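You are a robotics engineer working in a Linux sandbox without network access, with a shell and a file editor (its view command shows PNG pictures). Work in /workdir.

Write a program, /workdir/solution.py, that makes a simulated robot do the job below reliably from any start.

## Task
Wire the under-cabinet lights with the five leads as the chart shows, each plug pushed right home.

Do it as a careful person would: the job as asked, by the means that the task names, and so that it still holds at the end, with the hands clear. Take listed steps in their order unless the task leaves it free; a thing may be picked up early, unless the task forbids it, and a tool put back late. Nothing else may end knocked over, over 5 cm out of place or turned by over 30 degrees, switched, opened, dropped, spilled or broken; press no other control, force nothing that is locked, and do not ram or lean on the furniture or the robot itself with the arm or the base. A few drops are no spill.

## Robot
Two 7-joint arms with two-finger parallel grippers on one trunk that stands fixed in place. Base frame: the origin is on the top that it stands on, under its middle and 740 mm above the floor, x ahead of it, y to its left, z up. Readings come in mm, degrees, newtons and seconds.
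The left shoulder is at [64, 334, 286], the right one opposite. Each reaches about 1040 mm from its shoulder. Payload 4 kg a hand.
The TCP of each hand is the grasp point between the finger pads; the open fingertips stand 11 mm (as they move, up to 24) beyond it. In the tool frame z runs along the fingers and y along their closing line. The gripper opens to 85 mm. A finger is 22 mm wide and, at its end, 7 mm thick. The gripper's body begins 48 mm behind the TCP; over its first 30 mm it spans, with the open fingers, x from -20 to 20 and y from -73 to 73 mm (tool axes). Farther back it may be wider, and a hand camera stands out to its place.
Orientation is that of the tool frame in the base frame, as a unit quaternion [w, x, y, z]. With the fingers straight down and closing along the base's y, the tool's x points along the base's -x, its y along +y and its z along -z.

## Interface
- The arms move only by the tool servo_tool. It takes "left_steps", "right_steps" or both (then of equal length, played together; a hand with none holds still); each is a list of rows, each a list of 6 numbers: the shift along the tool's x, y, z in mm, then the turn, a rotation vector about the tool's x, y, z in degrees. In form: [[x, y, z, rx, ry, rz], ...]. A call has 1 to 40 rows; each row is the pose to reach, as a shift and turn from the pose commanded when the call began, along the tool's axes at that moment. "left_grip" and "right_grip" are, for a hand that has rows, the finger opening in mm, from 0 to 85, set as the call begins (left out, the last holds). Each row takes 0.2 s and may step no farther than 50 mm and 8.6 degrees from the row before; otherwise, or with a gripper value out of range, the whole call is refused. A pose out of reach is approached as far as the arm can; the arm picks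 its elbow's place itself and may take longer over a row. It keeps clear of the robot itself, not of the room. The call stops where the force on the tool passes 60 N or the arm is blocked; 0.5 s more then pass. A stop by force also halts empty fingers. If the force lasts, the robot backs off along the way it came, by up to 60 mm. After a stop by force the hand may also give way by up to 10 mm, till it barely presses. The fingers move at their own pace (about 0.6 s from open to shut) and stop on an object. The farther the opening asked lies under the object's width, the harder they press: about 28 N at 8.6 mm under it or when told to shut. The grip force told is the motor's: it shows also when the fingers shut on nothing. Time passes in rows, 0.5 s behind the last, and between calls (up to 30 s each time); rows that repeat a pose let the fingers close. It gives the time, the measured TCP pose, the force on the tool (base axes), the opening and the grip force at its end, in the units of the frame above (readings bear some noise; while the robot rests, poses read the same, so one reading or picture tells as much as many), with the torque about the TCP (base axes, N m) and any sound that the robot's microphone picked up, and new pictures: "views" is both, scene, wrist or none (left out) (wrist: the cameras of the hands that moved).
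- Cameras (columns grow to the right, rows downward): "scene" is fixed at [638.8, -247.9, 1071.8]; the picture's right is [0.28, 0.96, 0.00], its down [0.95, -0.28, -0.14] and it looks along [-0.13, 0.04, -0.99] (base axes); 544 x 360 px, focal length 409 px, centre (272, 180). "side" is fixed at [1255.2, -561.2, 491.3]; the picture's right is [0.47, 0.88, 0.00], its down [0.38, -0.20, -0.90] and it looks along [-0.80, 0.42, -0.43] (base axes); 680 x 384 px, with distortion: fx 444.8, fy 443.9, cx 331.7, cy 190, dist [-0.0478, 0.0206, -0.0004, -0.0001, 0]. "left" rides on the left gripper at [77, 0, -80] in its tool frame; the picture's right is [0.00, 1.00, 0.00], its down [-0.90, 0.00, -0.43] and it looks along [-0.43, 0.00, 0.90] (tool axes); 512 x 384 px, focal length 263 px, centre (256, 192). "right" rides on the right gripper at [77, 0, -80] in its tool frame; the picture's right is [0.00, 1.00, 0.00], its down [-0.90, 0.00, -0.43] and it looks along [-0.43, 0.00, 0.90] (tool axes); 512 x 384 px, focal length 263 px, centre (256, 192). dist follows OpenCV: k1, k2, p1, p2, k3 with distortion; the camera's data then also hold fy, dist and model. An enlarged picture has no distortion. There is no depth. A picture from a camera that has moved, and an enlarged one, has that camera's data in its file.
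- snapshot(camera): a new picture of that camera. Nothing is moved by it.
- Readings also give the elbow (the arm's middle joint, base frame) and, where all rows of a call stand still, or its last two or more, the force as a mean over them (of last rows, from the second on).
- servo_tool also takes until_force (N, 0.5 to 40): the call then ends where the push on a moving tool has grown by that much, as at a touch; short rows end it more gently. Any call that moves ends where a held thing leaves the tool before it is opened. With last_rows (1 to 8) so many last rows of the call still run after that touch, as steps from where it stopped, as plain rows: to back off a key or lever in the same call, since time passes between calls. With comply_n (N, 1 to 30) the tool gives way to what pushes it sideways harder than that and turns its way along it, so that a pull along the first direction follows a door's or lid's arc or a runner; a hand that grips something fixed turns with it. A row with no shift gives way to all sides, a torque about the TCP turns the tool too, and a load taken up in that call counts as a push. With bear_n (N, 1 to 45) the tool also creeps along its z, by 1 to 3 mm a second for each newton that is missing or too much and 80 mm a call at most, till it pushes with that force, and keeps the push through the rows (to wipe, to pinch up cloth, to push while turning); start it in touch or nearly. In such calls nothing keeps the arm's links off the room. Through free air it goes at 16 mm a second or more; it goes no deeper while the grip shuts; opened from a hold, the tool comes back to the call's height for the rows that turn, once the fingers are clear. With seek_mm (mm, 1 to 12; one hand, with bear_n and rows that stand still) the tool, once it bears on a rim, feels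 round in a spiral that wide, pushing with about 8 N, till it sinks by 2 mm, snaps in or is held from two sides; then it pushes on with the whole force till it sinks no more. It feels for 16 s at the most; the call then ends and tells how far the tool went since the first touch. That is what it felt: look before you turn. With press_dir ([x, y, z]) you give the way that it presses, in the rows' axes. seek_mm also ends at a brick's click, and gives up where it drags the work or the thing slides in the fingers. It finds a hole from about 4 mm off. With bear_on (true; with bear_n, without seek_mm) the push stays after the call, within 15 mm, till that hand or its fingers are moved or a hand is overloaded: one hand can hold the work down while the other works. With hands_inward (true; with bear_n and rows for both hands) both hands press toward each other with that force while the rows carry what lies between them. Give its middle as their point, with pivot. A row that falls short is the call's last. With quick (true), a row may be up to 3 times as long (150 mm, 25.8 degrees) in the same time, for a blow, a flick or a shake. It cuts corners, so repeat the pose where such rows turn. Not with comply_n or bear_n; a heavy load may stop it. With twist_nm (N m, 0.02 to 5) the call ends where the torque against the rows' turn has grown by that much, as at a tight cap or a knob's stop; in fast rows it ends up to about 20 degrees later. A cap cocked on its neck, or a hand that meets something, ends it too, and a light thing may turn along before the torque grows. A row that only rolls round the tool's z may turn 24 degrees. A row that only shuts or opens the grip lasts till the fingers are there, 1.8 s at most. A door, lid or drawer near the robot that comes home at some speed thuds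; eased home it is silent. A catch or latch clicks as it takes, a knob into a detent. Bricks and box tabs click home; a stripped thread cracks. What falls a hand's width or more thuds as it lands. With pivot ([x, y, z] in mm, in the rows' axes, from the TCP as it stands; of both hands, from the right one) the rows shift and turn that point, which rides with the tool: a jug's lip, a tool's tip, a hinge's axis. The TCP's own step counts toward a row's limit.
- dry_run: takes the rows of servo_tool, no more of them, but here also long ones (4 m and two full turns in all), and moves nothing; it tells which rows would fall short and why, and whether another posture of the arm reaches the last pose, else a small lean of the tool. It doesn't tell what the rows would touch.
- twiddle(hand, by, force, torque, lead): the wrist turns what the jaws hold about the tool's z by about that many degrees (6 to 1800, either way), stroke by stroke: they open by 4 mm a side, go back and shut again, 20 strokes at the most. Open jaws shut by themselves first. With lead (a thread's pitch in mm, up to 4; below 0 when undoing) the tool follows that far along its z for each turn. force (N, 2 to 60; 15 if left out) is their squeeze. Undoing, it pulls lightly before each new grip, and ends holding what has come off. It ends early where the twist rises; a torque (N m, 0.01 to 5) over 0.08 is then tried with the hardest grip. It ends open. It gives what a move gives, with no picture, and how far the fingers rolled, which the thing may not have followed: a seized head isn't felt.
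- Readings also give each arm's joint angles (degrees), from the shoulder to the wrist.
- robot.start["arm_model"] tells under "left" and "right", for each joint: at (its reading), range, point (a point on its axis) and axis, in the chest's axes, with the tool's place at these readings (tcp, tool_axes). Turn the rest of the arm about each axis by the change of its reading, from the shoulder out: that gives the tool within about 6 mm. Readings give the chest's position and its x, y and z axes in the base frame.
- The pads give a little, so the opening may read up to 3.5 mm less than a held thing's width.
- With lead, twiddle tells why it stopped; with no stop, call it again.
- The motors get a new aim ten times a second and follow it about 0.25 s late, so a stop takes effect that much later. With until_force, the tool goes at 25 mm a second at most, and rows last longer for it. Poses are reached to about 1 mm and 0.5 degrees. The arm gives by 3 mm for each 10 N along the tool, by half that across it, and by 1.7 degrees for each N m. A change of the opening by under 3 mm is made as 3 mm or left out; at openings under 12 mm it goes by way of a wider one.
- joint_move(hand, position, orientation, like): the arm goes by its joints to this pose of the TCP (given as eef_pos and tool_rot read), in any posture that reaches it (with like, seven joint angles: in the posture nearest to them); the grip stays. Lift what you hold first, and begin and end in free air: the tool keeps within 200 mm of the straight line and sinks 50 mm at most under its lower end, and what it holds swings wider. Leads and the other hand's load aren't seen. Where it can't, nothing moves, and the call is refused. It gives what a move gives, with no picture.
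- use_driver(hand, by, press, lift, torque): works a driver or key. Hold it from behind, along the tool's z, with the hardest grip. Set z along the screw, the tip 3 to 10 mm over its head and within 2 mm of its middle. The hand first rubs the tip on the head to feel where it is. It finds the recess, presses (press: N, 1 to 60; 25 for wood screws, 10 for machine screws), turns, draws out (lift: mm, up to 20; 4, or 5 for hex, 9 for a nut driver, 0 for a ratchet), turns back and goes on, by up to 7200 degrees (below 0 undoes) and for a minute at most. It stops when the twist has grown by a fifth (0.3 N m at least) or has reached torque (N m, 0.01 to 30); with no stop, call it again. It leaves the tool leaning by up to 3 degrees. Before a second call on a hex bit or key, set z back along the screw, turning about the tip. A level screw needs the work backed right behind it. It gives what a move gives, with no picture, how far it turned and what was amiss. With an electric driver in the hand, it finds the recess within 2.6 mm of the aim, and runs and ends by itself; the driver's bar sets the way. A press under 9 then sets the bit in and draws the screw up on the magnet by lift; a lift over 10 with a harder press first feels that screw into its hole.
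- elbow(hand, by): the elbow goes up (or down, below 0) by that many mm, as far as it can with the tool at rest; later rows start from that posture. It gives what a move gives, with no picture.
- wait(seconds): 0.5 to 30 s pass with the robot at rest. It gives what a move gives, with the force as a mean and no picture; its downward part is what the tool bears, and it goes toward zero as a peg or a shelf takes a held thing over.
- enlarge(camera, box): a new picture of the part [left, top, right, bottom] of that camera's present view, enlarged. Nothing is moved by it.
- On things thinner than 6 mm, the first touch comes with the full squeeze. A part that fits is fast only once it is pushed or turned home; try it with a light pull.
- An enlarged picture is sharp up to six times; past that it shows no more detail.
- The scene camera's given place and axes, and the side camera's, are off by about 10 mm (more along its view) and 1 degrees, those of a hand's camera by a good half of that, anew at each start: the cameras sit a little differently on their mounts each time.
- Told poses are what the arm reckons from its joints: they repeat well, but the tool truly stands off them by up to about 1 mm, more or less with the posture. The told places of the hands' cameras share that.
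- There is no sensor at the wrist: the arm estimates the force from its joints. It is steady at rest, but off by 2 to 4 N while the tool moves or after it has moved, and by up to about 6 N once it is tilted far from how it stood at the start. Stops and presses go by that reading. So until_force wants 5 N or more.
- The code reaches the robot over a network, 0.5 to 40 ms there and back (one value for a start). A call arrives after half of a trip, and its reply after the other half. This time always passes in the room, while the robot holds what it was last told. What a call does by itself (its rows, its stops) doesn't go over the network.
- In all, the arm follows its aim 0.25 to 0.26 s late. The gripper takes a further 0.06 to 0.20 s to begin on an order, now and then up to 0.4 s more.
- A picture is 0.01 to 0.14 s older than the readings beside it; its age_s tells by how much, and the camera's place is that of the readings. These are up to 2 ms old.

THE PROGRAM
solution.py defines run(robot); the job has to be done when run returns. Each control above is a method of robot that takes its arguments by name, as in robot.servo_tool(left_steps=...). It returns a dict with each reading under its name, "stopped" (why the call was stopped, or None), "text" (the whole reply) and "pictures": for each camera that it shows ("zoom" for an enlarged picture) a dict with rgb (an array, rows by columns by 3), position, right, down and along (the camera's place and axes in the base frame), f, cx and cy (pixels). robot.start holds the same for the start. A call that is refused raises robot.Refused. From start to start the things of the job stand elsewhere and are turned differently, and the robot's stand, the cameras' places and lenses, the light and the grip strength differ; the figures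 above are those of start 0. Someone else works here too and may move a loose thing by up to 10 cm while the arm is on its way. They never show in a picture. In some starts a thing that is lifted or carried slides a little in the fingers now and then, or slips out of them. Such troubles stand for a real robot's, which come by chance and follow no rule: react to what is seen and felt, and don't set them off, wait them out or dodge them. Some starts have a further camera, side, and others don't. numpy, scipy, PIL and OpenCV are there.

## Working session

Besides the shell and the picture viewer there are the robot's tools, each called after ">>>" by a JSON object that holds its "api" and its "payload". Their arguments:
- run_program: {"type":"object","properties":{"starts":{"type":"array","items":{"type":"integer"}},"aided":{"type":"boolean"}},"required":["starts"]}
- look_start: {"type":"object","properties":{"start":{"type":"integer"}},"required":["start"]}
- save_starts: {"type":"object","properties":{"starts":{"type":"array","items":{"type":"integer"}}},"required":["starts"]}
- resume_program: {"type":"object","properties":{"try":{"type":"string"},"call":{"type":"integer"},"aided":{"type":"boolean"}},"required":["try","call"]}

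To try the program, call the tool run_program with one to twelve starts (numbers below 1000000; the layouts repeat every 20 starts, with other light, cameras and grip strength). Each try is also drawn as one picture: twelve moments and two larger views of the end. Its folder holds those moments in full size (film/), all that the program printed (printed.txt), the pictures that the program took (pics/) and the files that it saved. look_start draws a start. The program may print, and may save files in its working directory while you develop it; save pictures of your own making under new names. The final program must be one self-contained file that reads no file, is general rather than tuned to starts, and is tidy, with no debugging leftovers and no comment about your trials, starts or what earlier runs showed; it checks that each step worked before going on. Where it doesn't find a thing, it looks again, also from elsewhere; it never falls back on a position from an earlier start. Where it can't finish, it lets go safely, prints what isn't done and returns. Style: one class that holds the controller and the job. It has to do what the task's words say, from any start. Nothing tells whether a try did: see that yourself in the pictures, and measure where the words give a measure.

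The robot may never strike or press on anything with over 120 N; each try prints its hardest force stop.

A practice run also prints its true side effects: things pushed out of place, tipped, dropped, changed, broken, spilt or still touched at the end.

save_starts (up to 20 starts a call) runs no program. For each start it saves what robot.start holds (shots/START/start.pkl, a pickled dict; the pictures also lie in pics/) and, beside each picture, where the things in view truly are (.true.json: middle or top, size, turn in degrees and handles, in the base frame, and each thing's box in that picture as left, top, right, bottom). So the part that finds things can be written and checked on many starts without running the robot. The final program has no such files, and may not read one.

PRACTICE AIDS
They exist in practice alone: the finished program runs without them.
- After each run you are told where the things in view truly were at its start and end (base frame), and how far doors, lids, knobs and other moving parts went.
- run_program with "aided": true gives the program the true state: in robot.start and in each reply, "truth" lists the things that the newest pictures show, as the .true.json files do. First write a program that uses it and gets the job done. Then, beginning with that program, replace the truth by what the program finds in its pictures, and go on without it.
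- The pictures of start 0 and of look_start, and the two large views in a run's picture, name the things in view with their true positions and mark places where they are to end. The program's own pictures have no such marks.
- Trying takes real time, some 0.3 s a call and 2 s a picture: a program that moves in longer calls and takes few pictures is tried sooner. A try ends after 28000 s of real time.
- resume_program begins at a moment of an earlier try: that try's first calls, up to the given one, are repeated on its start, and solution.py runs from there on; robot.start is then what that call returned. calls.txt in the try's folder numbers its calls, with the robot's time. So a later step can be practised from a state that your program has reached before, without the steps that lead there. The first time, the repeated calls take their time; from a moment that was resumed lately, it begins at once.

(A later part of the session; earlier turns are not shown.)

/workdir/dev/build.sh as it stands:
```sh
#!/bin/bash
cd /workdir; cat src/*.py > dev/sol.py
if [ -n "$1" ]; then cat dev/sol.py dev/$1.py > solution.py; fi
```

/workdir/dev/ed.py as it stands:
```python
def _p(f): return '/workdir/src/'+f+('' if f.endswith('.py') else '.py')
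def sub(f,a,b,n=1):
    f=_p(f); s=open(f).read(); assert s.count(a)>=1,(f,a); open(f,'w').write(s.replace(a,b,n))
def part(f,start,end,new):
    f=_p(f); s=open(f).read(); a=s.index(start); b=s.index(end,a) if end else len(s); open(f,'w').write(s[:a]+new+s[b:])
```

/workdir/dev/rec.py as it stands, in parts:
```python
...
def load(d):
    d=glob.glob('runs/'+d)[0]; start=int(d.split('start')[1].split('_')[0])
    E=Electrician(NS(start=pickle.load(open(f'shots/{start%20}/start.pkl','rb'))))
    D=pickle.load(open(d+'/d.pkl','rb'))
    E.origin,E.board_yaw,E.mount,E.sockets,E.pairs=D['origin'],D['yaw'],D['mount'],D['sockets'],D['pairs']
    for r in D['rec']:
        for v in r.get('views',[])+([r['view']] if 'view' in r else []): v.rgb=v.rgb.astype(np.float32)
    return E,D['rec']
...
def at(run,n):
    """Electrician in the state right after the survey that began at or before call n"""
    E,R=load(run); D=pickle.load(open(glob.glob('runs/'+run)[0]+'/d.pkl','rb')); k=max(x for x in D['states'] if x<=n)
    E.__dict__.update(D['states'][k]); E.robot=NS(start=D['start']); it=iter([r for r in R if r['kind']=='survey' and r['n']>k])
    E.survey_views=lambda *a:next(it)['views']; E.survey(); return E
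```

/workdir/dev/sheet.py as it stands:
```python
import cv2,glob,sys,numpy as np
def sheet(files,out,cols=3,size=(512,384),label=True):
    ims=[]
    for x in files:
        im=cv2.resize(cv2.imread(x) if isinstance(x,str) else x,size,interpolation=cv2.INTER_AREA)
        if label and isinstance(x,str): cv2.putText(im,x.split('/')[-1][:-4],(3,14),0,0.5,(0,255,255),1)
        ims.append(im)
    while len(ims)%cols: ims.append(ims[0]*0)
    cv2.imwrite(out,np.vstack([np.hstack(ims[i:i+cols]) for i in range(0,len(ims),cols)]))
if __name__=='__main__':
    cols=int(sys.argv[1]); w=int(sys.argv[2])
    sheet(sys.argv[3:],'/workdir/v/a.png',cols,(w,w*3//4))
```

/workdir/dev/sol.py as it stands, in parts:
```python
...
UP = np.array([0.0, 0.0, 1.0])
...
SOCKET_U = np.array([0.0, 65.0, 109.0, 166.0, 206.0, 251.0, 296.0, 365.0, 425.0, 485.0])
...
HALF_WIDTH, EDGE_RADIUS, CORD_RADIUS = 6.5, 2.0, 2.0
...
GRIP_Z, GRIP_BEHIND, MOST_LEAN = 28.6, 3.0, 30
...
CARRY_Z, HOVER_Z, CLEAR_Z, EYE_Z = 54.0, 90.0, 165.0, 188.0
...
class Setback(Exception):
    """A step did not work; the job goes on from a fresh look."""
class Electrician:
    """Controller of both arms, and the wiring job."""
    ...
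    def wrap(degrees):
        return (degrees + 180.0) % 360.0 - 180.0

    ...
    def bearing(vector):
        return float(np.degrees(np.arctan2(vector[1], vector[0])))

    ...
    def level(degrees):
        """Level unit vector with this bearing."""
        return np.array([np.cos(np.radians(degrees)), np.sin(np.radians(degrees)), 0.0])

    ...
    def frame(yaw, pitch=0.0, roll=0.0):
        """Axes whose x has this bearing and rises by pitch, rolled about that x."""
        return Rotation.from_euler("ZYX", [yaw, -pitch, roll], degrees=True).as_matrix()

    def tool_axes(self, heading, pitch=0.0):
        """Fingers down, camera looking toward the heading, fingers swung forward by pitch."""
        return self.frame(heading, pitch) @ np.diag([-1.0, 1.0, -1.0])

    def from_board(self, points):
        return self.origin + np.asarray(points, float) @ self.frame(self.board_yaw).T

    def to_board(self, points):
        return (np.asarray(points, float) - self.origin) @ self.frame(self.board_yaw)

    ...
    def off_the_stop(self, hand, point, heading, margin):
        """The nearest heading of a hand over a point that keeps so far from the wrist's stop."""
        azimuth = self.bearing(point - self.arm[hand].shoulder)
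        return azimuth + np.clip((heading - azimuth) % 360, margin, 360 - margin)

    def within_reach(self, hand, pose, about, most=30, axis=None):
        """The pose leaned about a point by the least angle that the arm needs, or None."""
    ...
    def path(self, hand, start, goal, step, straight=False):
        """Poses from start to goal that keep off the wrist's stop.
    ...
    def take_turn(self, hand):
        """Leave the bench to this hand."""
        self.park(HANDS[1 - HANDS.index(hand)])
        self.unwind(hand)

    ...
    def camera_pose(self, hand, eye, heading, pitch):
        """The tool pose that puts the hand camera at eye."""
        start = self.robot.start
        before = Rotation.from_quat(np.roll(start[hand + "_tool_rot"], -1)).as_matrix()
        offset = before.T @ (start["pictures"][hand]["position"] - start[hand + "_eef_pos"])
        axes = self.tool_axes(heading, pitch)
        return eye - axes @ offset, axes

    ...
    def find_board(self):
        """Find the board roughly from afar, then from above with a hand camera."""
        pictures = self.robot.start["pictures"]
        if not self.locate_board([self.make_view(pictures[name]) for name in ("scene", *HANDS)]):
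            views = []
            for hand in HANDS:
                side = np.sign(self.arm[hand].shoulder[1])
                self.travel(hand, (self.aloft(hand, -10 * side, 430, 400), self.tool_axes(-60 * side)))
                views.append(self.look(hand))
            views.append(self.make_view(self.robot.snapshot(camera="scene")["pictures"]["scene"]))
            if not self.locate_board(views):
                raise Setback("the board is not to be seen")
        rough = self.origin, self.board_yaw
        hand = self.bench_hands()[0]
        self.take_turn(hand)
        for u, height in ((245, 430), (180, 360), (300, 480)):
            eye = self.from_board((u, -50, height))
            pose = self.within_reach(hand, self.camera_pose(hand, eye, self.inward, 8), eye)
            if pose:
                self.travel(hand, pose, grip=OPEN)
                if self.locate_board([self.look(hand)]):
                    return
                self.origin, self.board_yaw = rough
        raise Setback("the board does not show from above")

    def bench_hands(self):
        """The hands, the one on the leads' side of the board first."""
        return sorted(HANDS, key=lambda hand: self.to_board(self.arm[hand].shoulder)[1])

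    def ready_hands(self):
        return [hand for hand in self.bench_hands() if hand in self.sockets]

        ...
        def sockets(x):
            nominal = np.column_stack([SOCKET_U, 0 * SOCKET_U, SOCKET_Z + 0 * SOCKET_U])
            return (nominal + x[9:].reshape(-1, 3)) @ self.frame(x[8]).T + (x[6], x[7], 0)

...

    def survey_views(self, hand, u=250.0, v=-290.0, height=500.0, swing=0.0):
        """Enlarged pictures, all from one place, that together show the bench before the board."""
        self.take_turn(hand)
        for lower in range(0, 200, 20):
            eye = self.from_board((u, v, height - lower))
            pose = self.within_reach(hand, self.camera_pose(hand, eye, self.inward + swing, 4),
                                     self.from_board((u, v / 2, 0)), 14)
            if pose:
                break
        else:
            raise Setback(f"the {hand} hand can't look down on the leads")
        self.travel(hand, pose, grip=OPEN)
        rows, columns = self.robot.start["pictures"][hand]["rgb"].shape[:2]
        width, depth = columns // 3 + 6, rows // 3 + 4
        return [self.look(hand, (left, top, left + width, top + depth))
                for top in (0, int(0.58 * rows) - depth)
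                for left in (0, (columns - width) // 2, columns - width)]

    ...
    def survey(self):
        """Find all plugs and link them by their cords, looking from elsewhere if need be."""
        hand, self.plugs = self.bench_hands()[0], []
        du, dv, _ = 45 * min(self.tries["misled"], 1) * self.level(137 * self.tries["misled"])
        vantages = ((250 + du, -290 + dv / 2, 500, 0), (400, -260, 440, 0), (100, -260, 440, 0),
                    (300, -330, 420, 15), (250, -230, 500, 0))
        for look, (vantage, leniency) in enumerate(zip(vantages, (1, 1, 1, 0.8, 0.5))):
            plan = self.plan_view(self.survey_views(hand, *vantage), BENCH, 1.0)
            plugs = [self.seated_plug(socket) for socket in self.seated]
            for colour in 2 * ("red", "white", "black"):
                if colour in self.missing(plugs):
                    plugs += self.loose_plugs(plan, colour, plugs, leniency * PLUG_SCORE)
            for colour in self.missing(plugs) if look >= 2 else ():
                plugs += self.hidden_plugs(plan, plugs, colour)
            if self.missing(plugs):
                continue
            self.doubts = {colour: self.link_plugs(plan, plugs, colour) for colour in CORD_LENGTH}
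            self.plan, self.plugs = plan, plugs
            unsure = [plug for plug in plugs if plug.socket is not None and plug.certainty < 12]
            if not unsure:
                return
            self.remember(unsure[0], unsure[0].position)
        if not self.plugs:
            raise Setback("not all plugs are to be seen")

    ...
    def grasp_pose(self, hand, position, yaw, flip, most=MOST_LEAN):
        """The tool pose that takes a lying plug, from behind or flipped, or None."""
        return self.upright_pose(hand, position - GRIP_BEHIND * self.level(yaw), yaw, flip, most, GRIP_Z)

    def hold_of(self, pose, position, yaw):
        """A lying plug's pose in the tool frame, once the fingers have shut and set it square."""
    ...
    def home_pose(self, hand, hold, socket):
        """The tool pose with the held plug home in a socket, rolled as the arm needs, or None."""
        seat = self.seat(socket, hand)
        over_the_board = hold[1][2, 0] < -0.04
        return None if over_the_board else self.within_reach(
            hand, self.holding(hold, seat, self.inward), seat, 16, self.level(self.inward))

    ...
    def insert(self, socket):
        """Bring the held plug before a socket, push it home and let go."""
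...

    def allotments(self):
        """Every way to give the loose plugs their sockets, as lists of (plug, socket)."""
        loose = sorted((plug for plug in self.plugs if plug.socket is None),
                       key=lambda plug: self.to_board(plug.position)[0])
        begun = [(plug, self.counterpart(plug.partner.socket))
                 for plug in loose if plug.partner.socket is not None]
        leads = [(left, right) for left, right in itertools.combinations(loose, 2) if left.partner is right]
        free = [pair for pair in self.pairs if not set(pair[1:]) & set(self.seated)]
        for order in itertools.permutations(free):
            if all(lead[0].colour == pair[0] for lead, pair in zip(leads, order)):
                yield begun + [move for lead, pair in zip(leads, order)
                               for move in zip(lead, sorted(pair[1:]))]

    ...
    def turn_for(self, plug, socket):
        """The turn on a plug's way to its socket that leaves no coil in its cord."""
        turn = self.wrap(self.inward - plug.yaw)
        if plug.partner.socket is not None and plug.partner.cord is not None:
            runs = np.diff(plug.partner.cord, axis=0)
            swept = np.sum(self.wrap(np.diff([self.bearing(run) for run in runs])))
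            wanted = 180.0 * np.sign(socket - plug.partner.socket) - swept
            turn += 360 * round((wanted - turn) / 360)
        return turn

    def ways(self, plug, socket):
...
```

View /workdir/v/a.png

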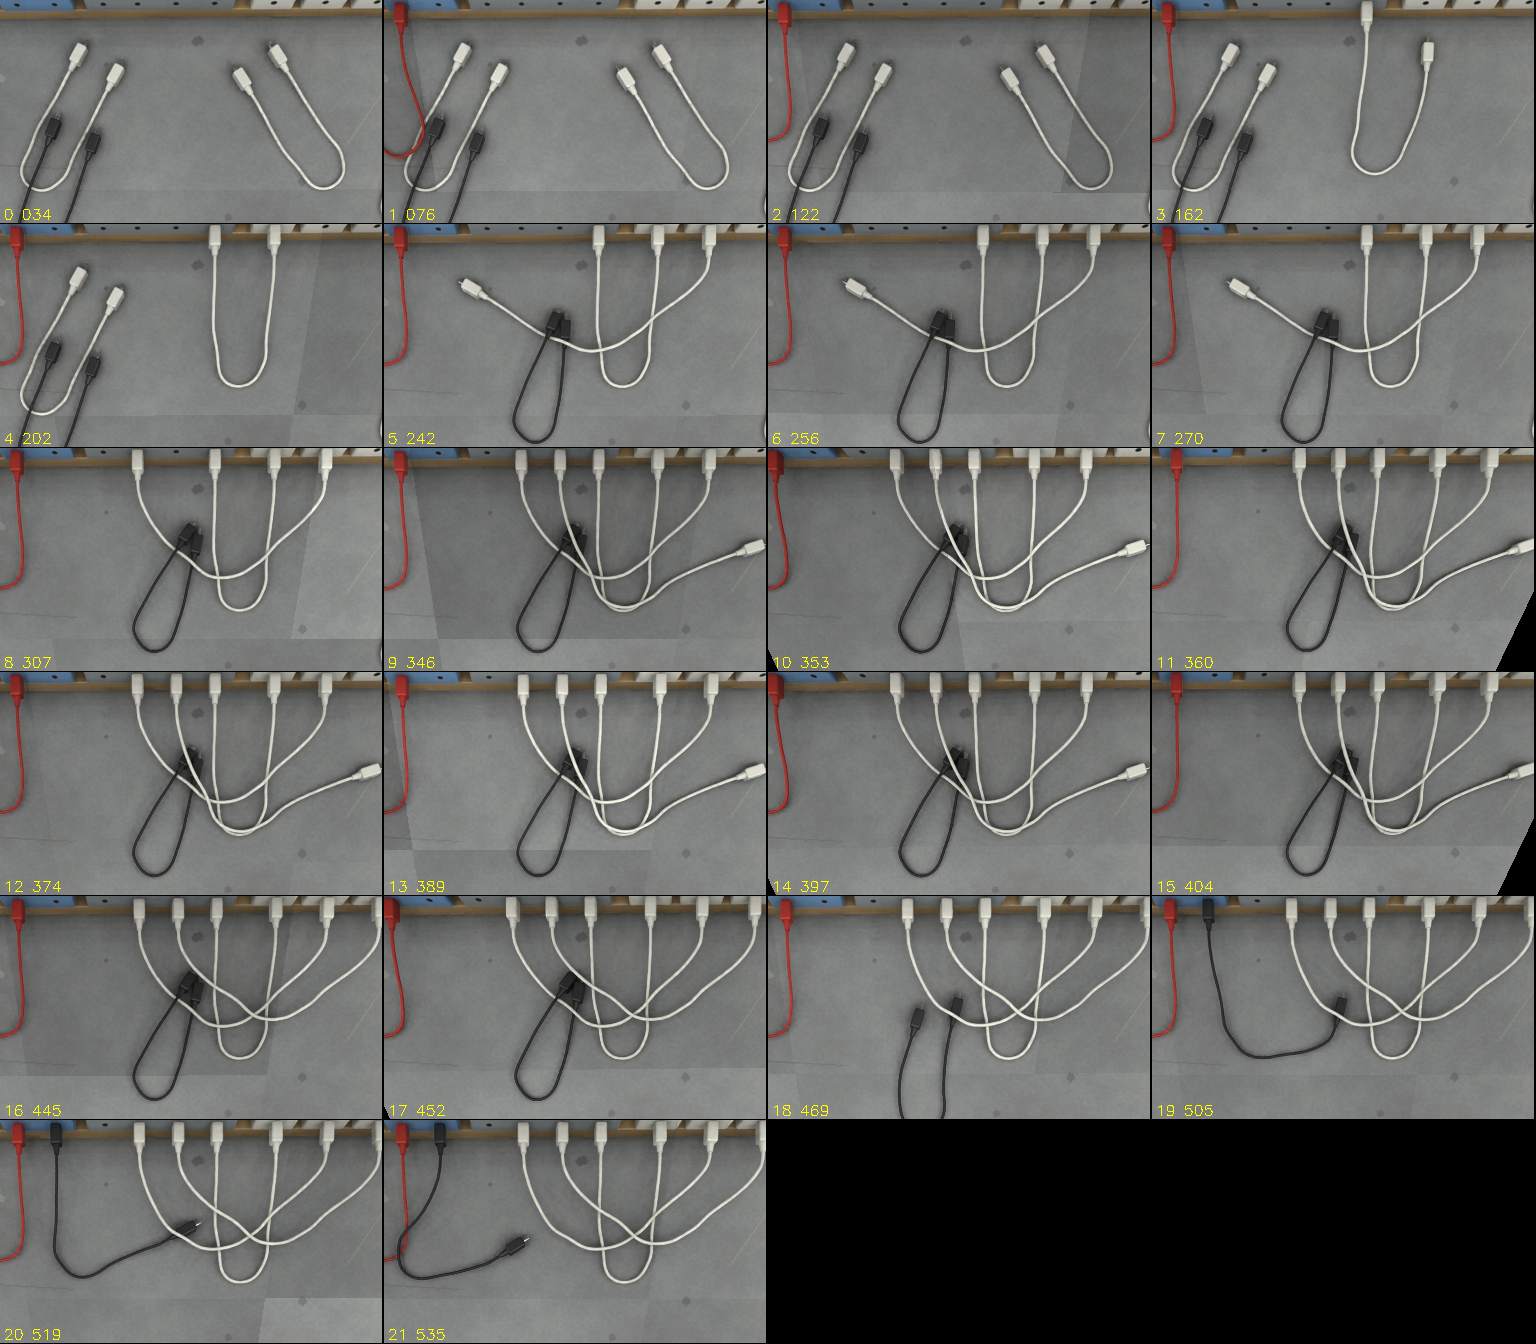

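```bash
cd /workdir && cat dev/rec.py | head -30; cat > dev/t_place.py <<'E'
import sys,pickle,itertools,numpy as np
sys.path.insert(0,'dev')
from sol import *
class R: pass
r=R(); r.start=pickle.load(open('shots/0/start.pkl','rb'))
rng=np.random.default_rng(0)
def test(origin,yaw):
    E=Electrician(r); E.origin=np.array([*origin,0.]); E.board_yaw=yaw
    S=E.from_board([(u,0,33) for u in SOCKET_U]); near,far=E.bench_hands()
    shots=((250,0,52,160),(425,0,48,165),(340,-28,36,200),(150,28,38,190),(60,-12,52,160),(100,20,45,150),(200,-25,45,170),(400,20,42,190))
    cal=[]
    for h in (near,far):
        n=0
        for u,sw,sl,d in shots:
            t=E.from_board((u,0,33)); hd=E.inward+sw; eye=t+E.frame(hd,sl)@(0,0,d)
            n+=E.within_reach(h,E.camera_pose(h,eye,hd,sl-14),t,20) is not None
        cal.append(n)
        if n>=3: E.sockets[h]=S
    fb=sum(E.within_reach(near,E.camera_pose(near,E.from_board((u,-50,z)),E.inward,8),E.from_board((u,-50,z))) is not None for u,z in ((245,430),(180,360),(300,480)))
    sv=[]
    for u,v,z,sw in ((250,-290,500,0),(400,-260,440,0),(100,-260,440,0),(300,-330,420,15),(250,-230,500,0)):
        sv.append(next((z-l for l in range(0,200,20) if E.within_reach(near,E.camera_pose(near,E.from_board((u,v,z-l)),E.inward+sw,4),E.from_board((u,v/2,0)),14)),0))
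    homes=''; looks=''
    for s in range(10):
        ok=[]
        for h,fl in itertools.product(E.ready_hands(),(0,1)):
            hold=E.hold_of((-GRIP_BEHIND*E.level(0)+GRIP_Z*UP,E.tool_axes(180*fl)),HALF_WIDTH*UP,0)
            ok.append(E.home_pose(h,hold,s) is not None)
        homes+=str(sum(ok))
        if E.ready_hands():
            h=E.ready_hands()[0]; p=S[s]; hd=E.off_the_stop(h,p,E.inward,40)
            looks+=str(int(any(E.within_reach(h,E.camera_pose(h,p*(1,1,0)-b*E.level(hd)+EYE_Z*UP,hd,0),p,m) for m,b in itertools.product((32,50),(15,45,77)))))
    g=0;N=40
    for k in range(N):
        p=E.from_board((rng.uniform(-100,610),rng.uniform(-190,-30),6.5)); y=E.inward+rng.uniform(-35,35)
        g+=any(E.grasp_pose(h,p,y,fl) for h in E.ready_hands() for fl in (0,1))
    print(f'yaw {yaw:4} origin {np.round(origin)} near {near:5} find {fb} cal {cal} survey {sv} homes {homes} looks {looks} grasp {g}/{N}')
for o,y in (((300,-110),0),((250,-110),0),((350,-110),0),((700,110),180),((750,110),180),((650,110),180),((572,-346),135),((289,63),45),((220,-5),45)): test(o,y)
for yaw in (45,90,135,225,270,315):
    for ahead in (430,560):
        c=np.array([ahead,0,0.])-Electrician.frame(yaw)@(245,-60,0); test(c[:2],yaw)
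E
python3 dev/t_place.py
```

```text
import sys,pickle,glob,numpy as np,cv2
sys.path.insert(0,'dev')
from sol import *
from sheet import sheet
from types import SimpleNamespace as NS
def load(d):
    d=glob.glob('runs/'+d)[0]; start=int(d.split('start')[1].split('_')[0])
    E=Electrician(NS(start=pickle.load(open(f'shots/{start%20}/start.pkl','rb'))))
    D=pickle.load(open(d+'/d.pkl','rb'))
    E.origin,E.board_yaw,E.mount,E.sockets,E.pairs=D['origin'],D['yaw'],D['mount'],D['sockets'],D['pairs']
    for r in D['rec']:
        for v in r.get('views',[])+([r['view']] if 'view' in r else []): v.rgb=v.rgb.astype(np.float32)
    return E,D['rec']
def mosaic(E,views,box=(-170,690,-340,40),scale=1.0):
    P=E.from_board(E.grid(np.arange(box[0],box[1],scale),np.arange(box[3],box[2],-scale),0))
    M=np.zeros((*P.shape[:2],3),np.float32)
    for v in views:
        rgb,seen=E.rectify(v,P); M[seen]=rgb[seen]
    return np.ascontiguousarray(M[...,::-1]).astype(np.uint8)
def bgr(v): return np.ascontiguousarray(v.rgb[...,::-1]).astype(np.uint8)
def at(run,n):
    """Electrician in the state right after the survey that began at or before call n"""
    E,R=load(run); D=pickle.load(open(glob.glob('runs/'+run)[0]+'/d.pkl','rb')); k=max(x for x in D['states'] if x<=n)
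    E.__dict__.update(D['states'][k]); E.robot=NS(start=D['start']); it=iter([r for r in R if r['kind']=='survey' and r['n']>k])
    E.survey_views=lambda *a:next(it)['views']; E.survey(); return E
yaw    0 origin [ 300 -110] near right find 3 cal [8, 6] survey [500, 440, 440, 420, 500] homes 4444444422 looks 1111111111 grasp 37/40
yaw    0 origin [ 250 -110] near right find 3 cal [8, 6] survey [500, 440, 440, 420, 500] homes 4444444442 looks 1111111111 grasp 39/40
yaw    0 origin [ 350 -110] near right find 3 cal [8, 5] survey [500, 440, 440, 420, 500] homes 4444444222 looks 1111111111 grasp 34/40
yaw  180 origin [700 110] near left  find 3 cal [8, 7] survey [500, 440, 440, 420, 500] homes 4444444444 looks 1111111111 grasp 40/40
yaw  180 origin [750 110] near left  find 3 cal [8, 7] survey [500, 440, 440, 420, 500] homes 2444444444 looks 1111111111 grasp 40/40
yaw  180 origin [650 110] near left  find 3 cal [8, 7] survey [500, 440, 440, 420, 500] homes 4444444444 looks 1111111111 grasp 40/40
yaw  135 origin [ 572 -346] near left  find 3 cal [7, 8] survey [500, 440, 440, 420, 500] homes 2444444334 looks 1111111111 grasp 40/40
yaw   45 origin [289  63] near right find 2 cal [6, 8] survey [500, 0, 440, 420, 500] homes 3344444222 looks 1111111111 grasp 40/40
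yaw   45 origin [220  -5] near right find 3 cal [8, 8] survey [500, 440, 440, 420, 500] homes 4433444442 looks 1111111111 grasp 40/40
yaw   45 origin [ 214. -131.] near right find 3 cal [8, 8] survey [500, 440, 440, 420, 500] homes 4443333444 looks 1111111111 grasp 40/40
yaw   45 origin [ 344. -131.] near right find 3 cal [8, 8] survey [500, 400, 440, 420, 500] homes 3333334442 looks 1111111111 grasp 39/40
yaw   90 origin [ 370. -245.] near right find 3 cal [8, 8] survey [500, 440, 440, 420, 500] homes 4444444444 looks 1111111111 grasp 40/40
yaw   90 origin [ 500. -245.] near right find 3 cal [8, 7] survey [480, 320, 440, 320, 500] homes 3444444443 looks 1111111111 grasp 40/40
yaw  135 origin [ 561. -216.] near left  find 3 cal [8, 8] survey [500, 440, 440, 420, 500] homes 4444333444 looks 1111111111 grasp 40/40
yaw  135 origin [ 691. -216.] near left  find 3 cal [7, 8] survey [500, 440, 440, 420, 500] homes 2444433333 looks 1111111111 grasp 40/40
yaw  225 origin [646. 131.] near left  find 0 cal [6, 8] survey [0, 0, 440, 0, 0] homes 4443333344 looks 1111111111 grasp 40/40
yaw  225 origin [776. 131.] near left  find 0 cal [4, 8] survey [0, 0, 440, 0, 0] homes 2444333333 looks 1111111111 grasp 40/40
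yaw  270 origin [490. 245.] near left  find 3 cal [6, 7] survey [500, 440, 440, 420, 500] homes 4444444444 looks 1111111111 grasp 40/40
yaw  270 origin [620. 245.] near left  find 3 cal [5, 6] survey [500, 440, 440, 420, 500] homes 1444444441 looks 1111111111 grasp 40/40
yaw  315 origin [299. 216.] near right find 0 cal [6, 8] survey [0, 440, 0, 420, 0] homes 4433333444 looks 1111111111 grasp 40/40
yaw  315 origin [429. 216.] near right find 0 cal [6, 8] survey [0, 440, 0, 420, 0] homes 3333334442 looks 1111111111 grasp 40/40
```

```bash
cd /workdir && rm -rf src_v28 && cp -r src src_v28 && cp solution.py dev/final_v28.py && cp dev/sol.py dev/sol_v28.py && PYTHONPATH=dev python3 - <<'E'
from ed import *
sub('40_board','''        hand = self.bench_hands()[0]
        self.take_turn(hand)
        for u, height in ((245, 430), (180, 360), (300, 480)):
            eye = self.from_board((u, -50, height))
            pose = self.within_reach(hand, self.camera_pose(hand, eye, self.inward, 8), eye)
            if pose:
                self.travel''','''        for hand, (u, height) in itertools.product(self.bench_hands(), ((245, 430), (180, 360), (300, 480))):
            eye = self.from_board((u, -50, height))
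            pose = self.within_reach(hand, self.camera_pose(hand, eye, self.inward, 8), eye)
            if pose:
                self.take_turn(hand)
                self.travel''')
sub('60_survey','''    def survey_views(self, hand, u=250.0, v=-290.0, height=500.0, swing=0.0):
        """Enlarged pictures, all from one place, that together show the bench before the board."""
        self.take_turn(hand)
        for lower in range(0, 200, 20):
''','''    def survey_views(self, u, v, height, swing):
        """Enlarged pictures, all from one place, that together show the bench before the board."""
        for lower, hand in itertools.product(range(0, 200, 20), self.ready_hands()):
''')
sub('60_survey','''            raise Setback(f"the {hand} hand can't look down on the leads")
''','''            raise Setback("no hand can look down on the leads")
        self.take_turn(hand)
''')
sub('60_survey','''        hand, self.plugs = self.bench_hands()[0], []
''','''        self.plugs = []
''')
sub('60_survey','self.survey_views(hand, *vantage)','self.survey_views(*vantage)')
sub('80_job','''    def allotments(self):
''','''    def winding(self, plug):
        """By how much a plug's cord turns to the left on its way to the other plug."""
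        return np.sum(self.wrap(np.diff([self.bearing(run) for run in np.diff(plug.cord, axis=0)])))

    def uncrossed(self, left, right):
        """The plugs of a lead in that order along the sockets which leaves no coil in its cord."""
        turns = self.wrap(self.inward - right.yaw) - self.wrap(self.inward - left.yaw)
        crossed = left.cord is not None and self.winding(left) + turns < 0
        return (right, left) if crossed else (left, right)

    def allotments(self):
''')
sub('80_job','''        leads = [(left, right) for left, right in itertools.combinations(loose, 2) if left.partner is right]
''','''        leads = [self.uncrossed(left, right)
                 for left, right in itertools.combinations(loose, 2) if left.partner is right]
''')
sub('80_job','''        """The turn on a plug's way to its socket that leaves no coil in its cord."""
        turn = self.wrap(self.inward - plug.yaw)
        if plug.partner.socket is not None and plug.partner.cord is not None:
            runs = np.diff(plug.partner.cord, axis=0)
            swept = np.sum(self.wrap(np.diff([self.bearing(run) for run in runs])))
            wanted = 180.0 * np.sign(socket - plug.partner.socket) - swept
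            turn += 360 * round((wanted - turn) / 360)
        return turn
''','''        """The turn on a plug's way to its socket that leaves no coil in its cord, if a wrist can make it."""
        turn = self.wrap(self.inward - plug.yaw)
        if plug.partner.socket is None or plug.partner.cord is None:
            return turn
        wanted = 180.0 * np.sign(socket - plug.partner.socket) - self.winding(plug.partner)
        uncoiling = turn + 360 * round((wanted - turn) / 360)
        return uncoiling if abs(uncoiling) < 270 else turn
''')
E
dev/build.sh x_final; awk 'length>110{print FILENAME": "FNR": "length}' solution.py
cat > dev/t_reg.py <<'E'
from rec import *
import sys
tot=0
for d in sorted(glob.glob('runs/'+sys.argv[1])):
    run=d[5:]; D=pickle.load(open(d+'/d.pkl','rb'))
    for n in sorted(D['states']):
        try: E=at(run,n)
        except (Setback,StopIteration) as e: print(run,n,'skip',repr(e)); continue
        loose=sorted((p for p in E.plugs if p.socket is None),key=lambda p:E.to_board(p.position)[0])
        for a,b in itertools.combinations(loose,2):
            if a.partner is b:
                tot+=1
                w=None if a.cord is None else E.winding(a)+E.wrap(E.inward-b.yaw)-E.wrap(E.inward-a.yaw)
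                if w is None or abs(w-180)>60: print(run,n,a.colour,E.to_board(a.position)[:2].round(),E.to_board(b.position)[:2].round(),'yaws',round(E.wrap(a.yaw-E.inward)),round(E.wrap(b.yaw-E.inward)),'w',w and round(w),flush=True)
print('leads',tot)
E
(timeout 560 python3 dev/t_reg.py '026_start1[01][3678]' > /tmp/a.txt 2>&1 & timeout 560 python3 dev/t_reg.py '02[25]_start2*' > /tmp/b.txt 2>&1; wait); cat /tmp/a.txt /tmp/b.txt | cut -c1-160
```

```text
026_start108 368 white [440. -88.] [ 452. -109.] yaws 73 56 w -184
026_start108 385 white [480. -80.] [ 496. -147.] yaws 74 72 w -177
026_start113 323 black [265. -88.] [279. -93.] yaws -34 -148 w 287
026_start113 337 black [266. -88.] [279. -93.] yaws -35 -148 w 284
026_start113 352 black [271. -89.] [ 279. -101.] yaws 19 -13 w 264
leads 163
025_start212 580 white [516. -72.] [518. -93.] yaws 56 43 w -182
025_start212 596 white [455. -91.] [ 472. -113.] yaws 73 53 w -181
025_start212 618 white [455. -91.] [ 472. -113.] yaws 73 53 w -179
025_start212 642 white [ 421. -125.] [ 442. -140.] yaws 90 72 w -182
025_start212 658 white [ 433. -126.] [ 461. -162.] yaws 89 71 w -177
leads 168
```

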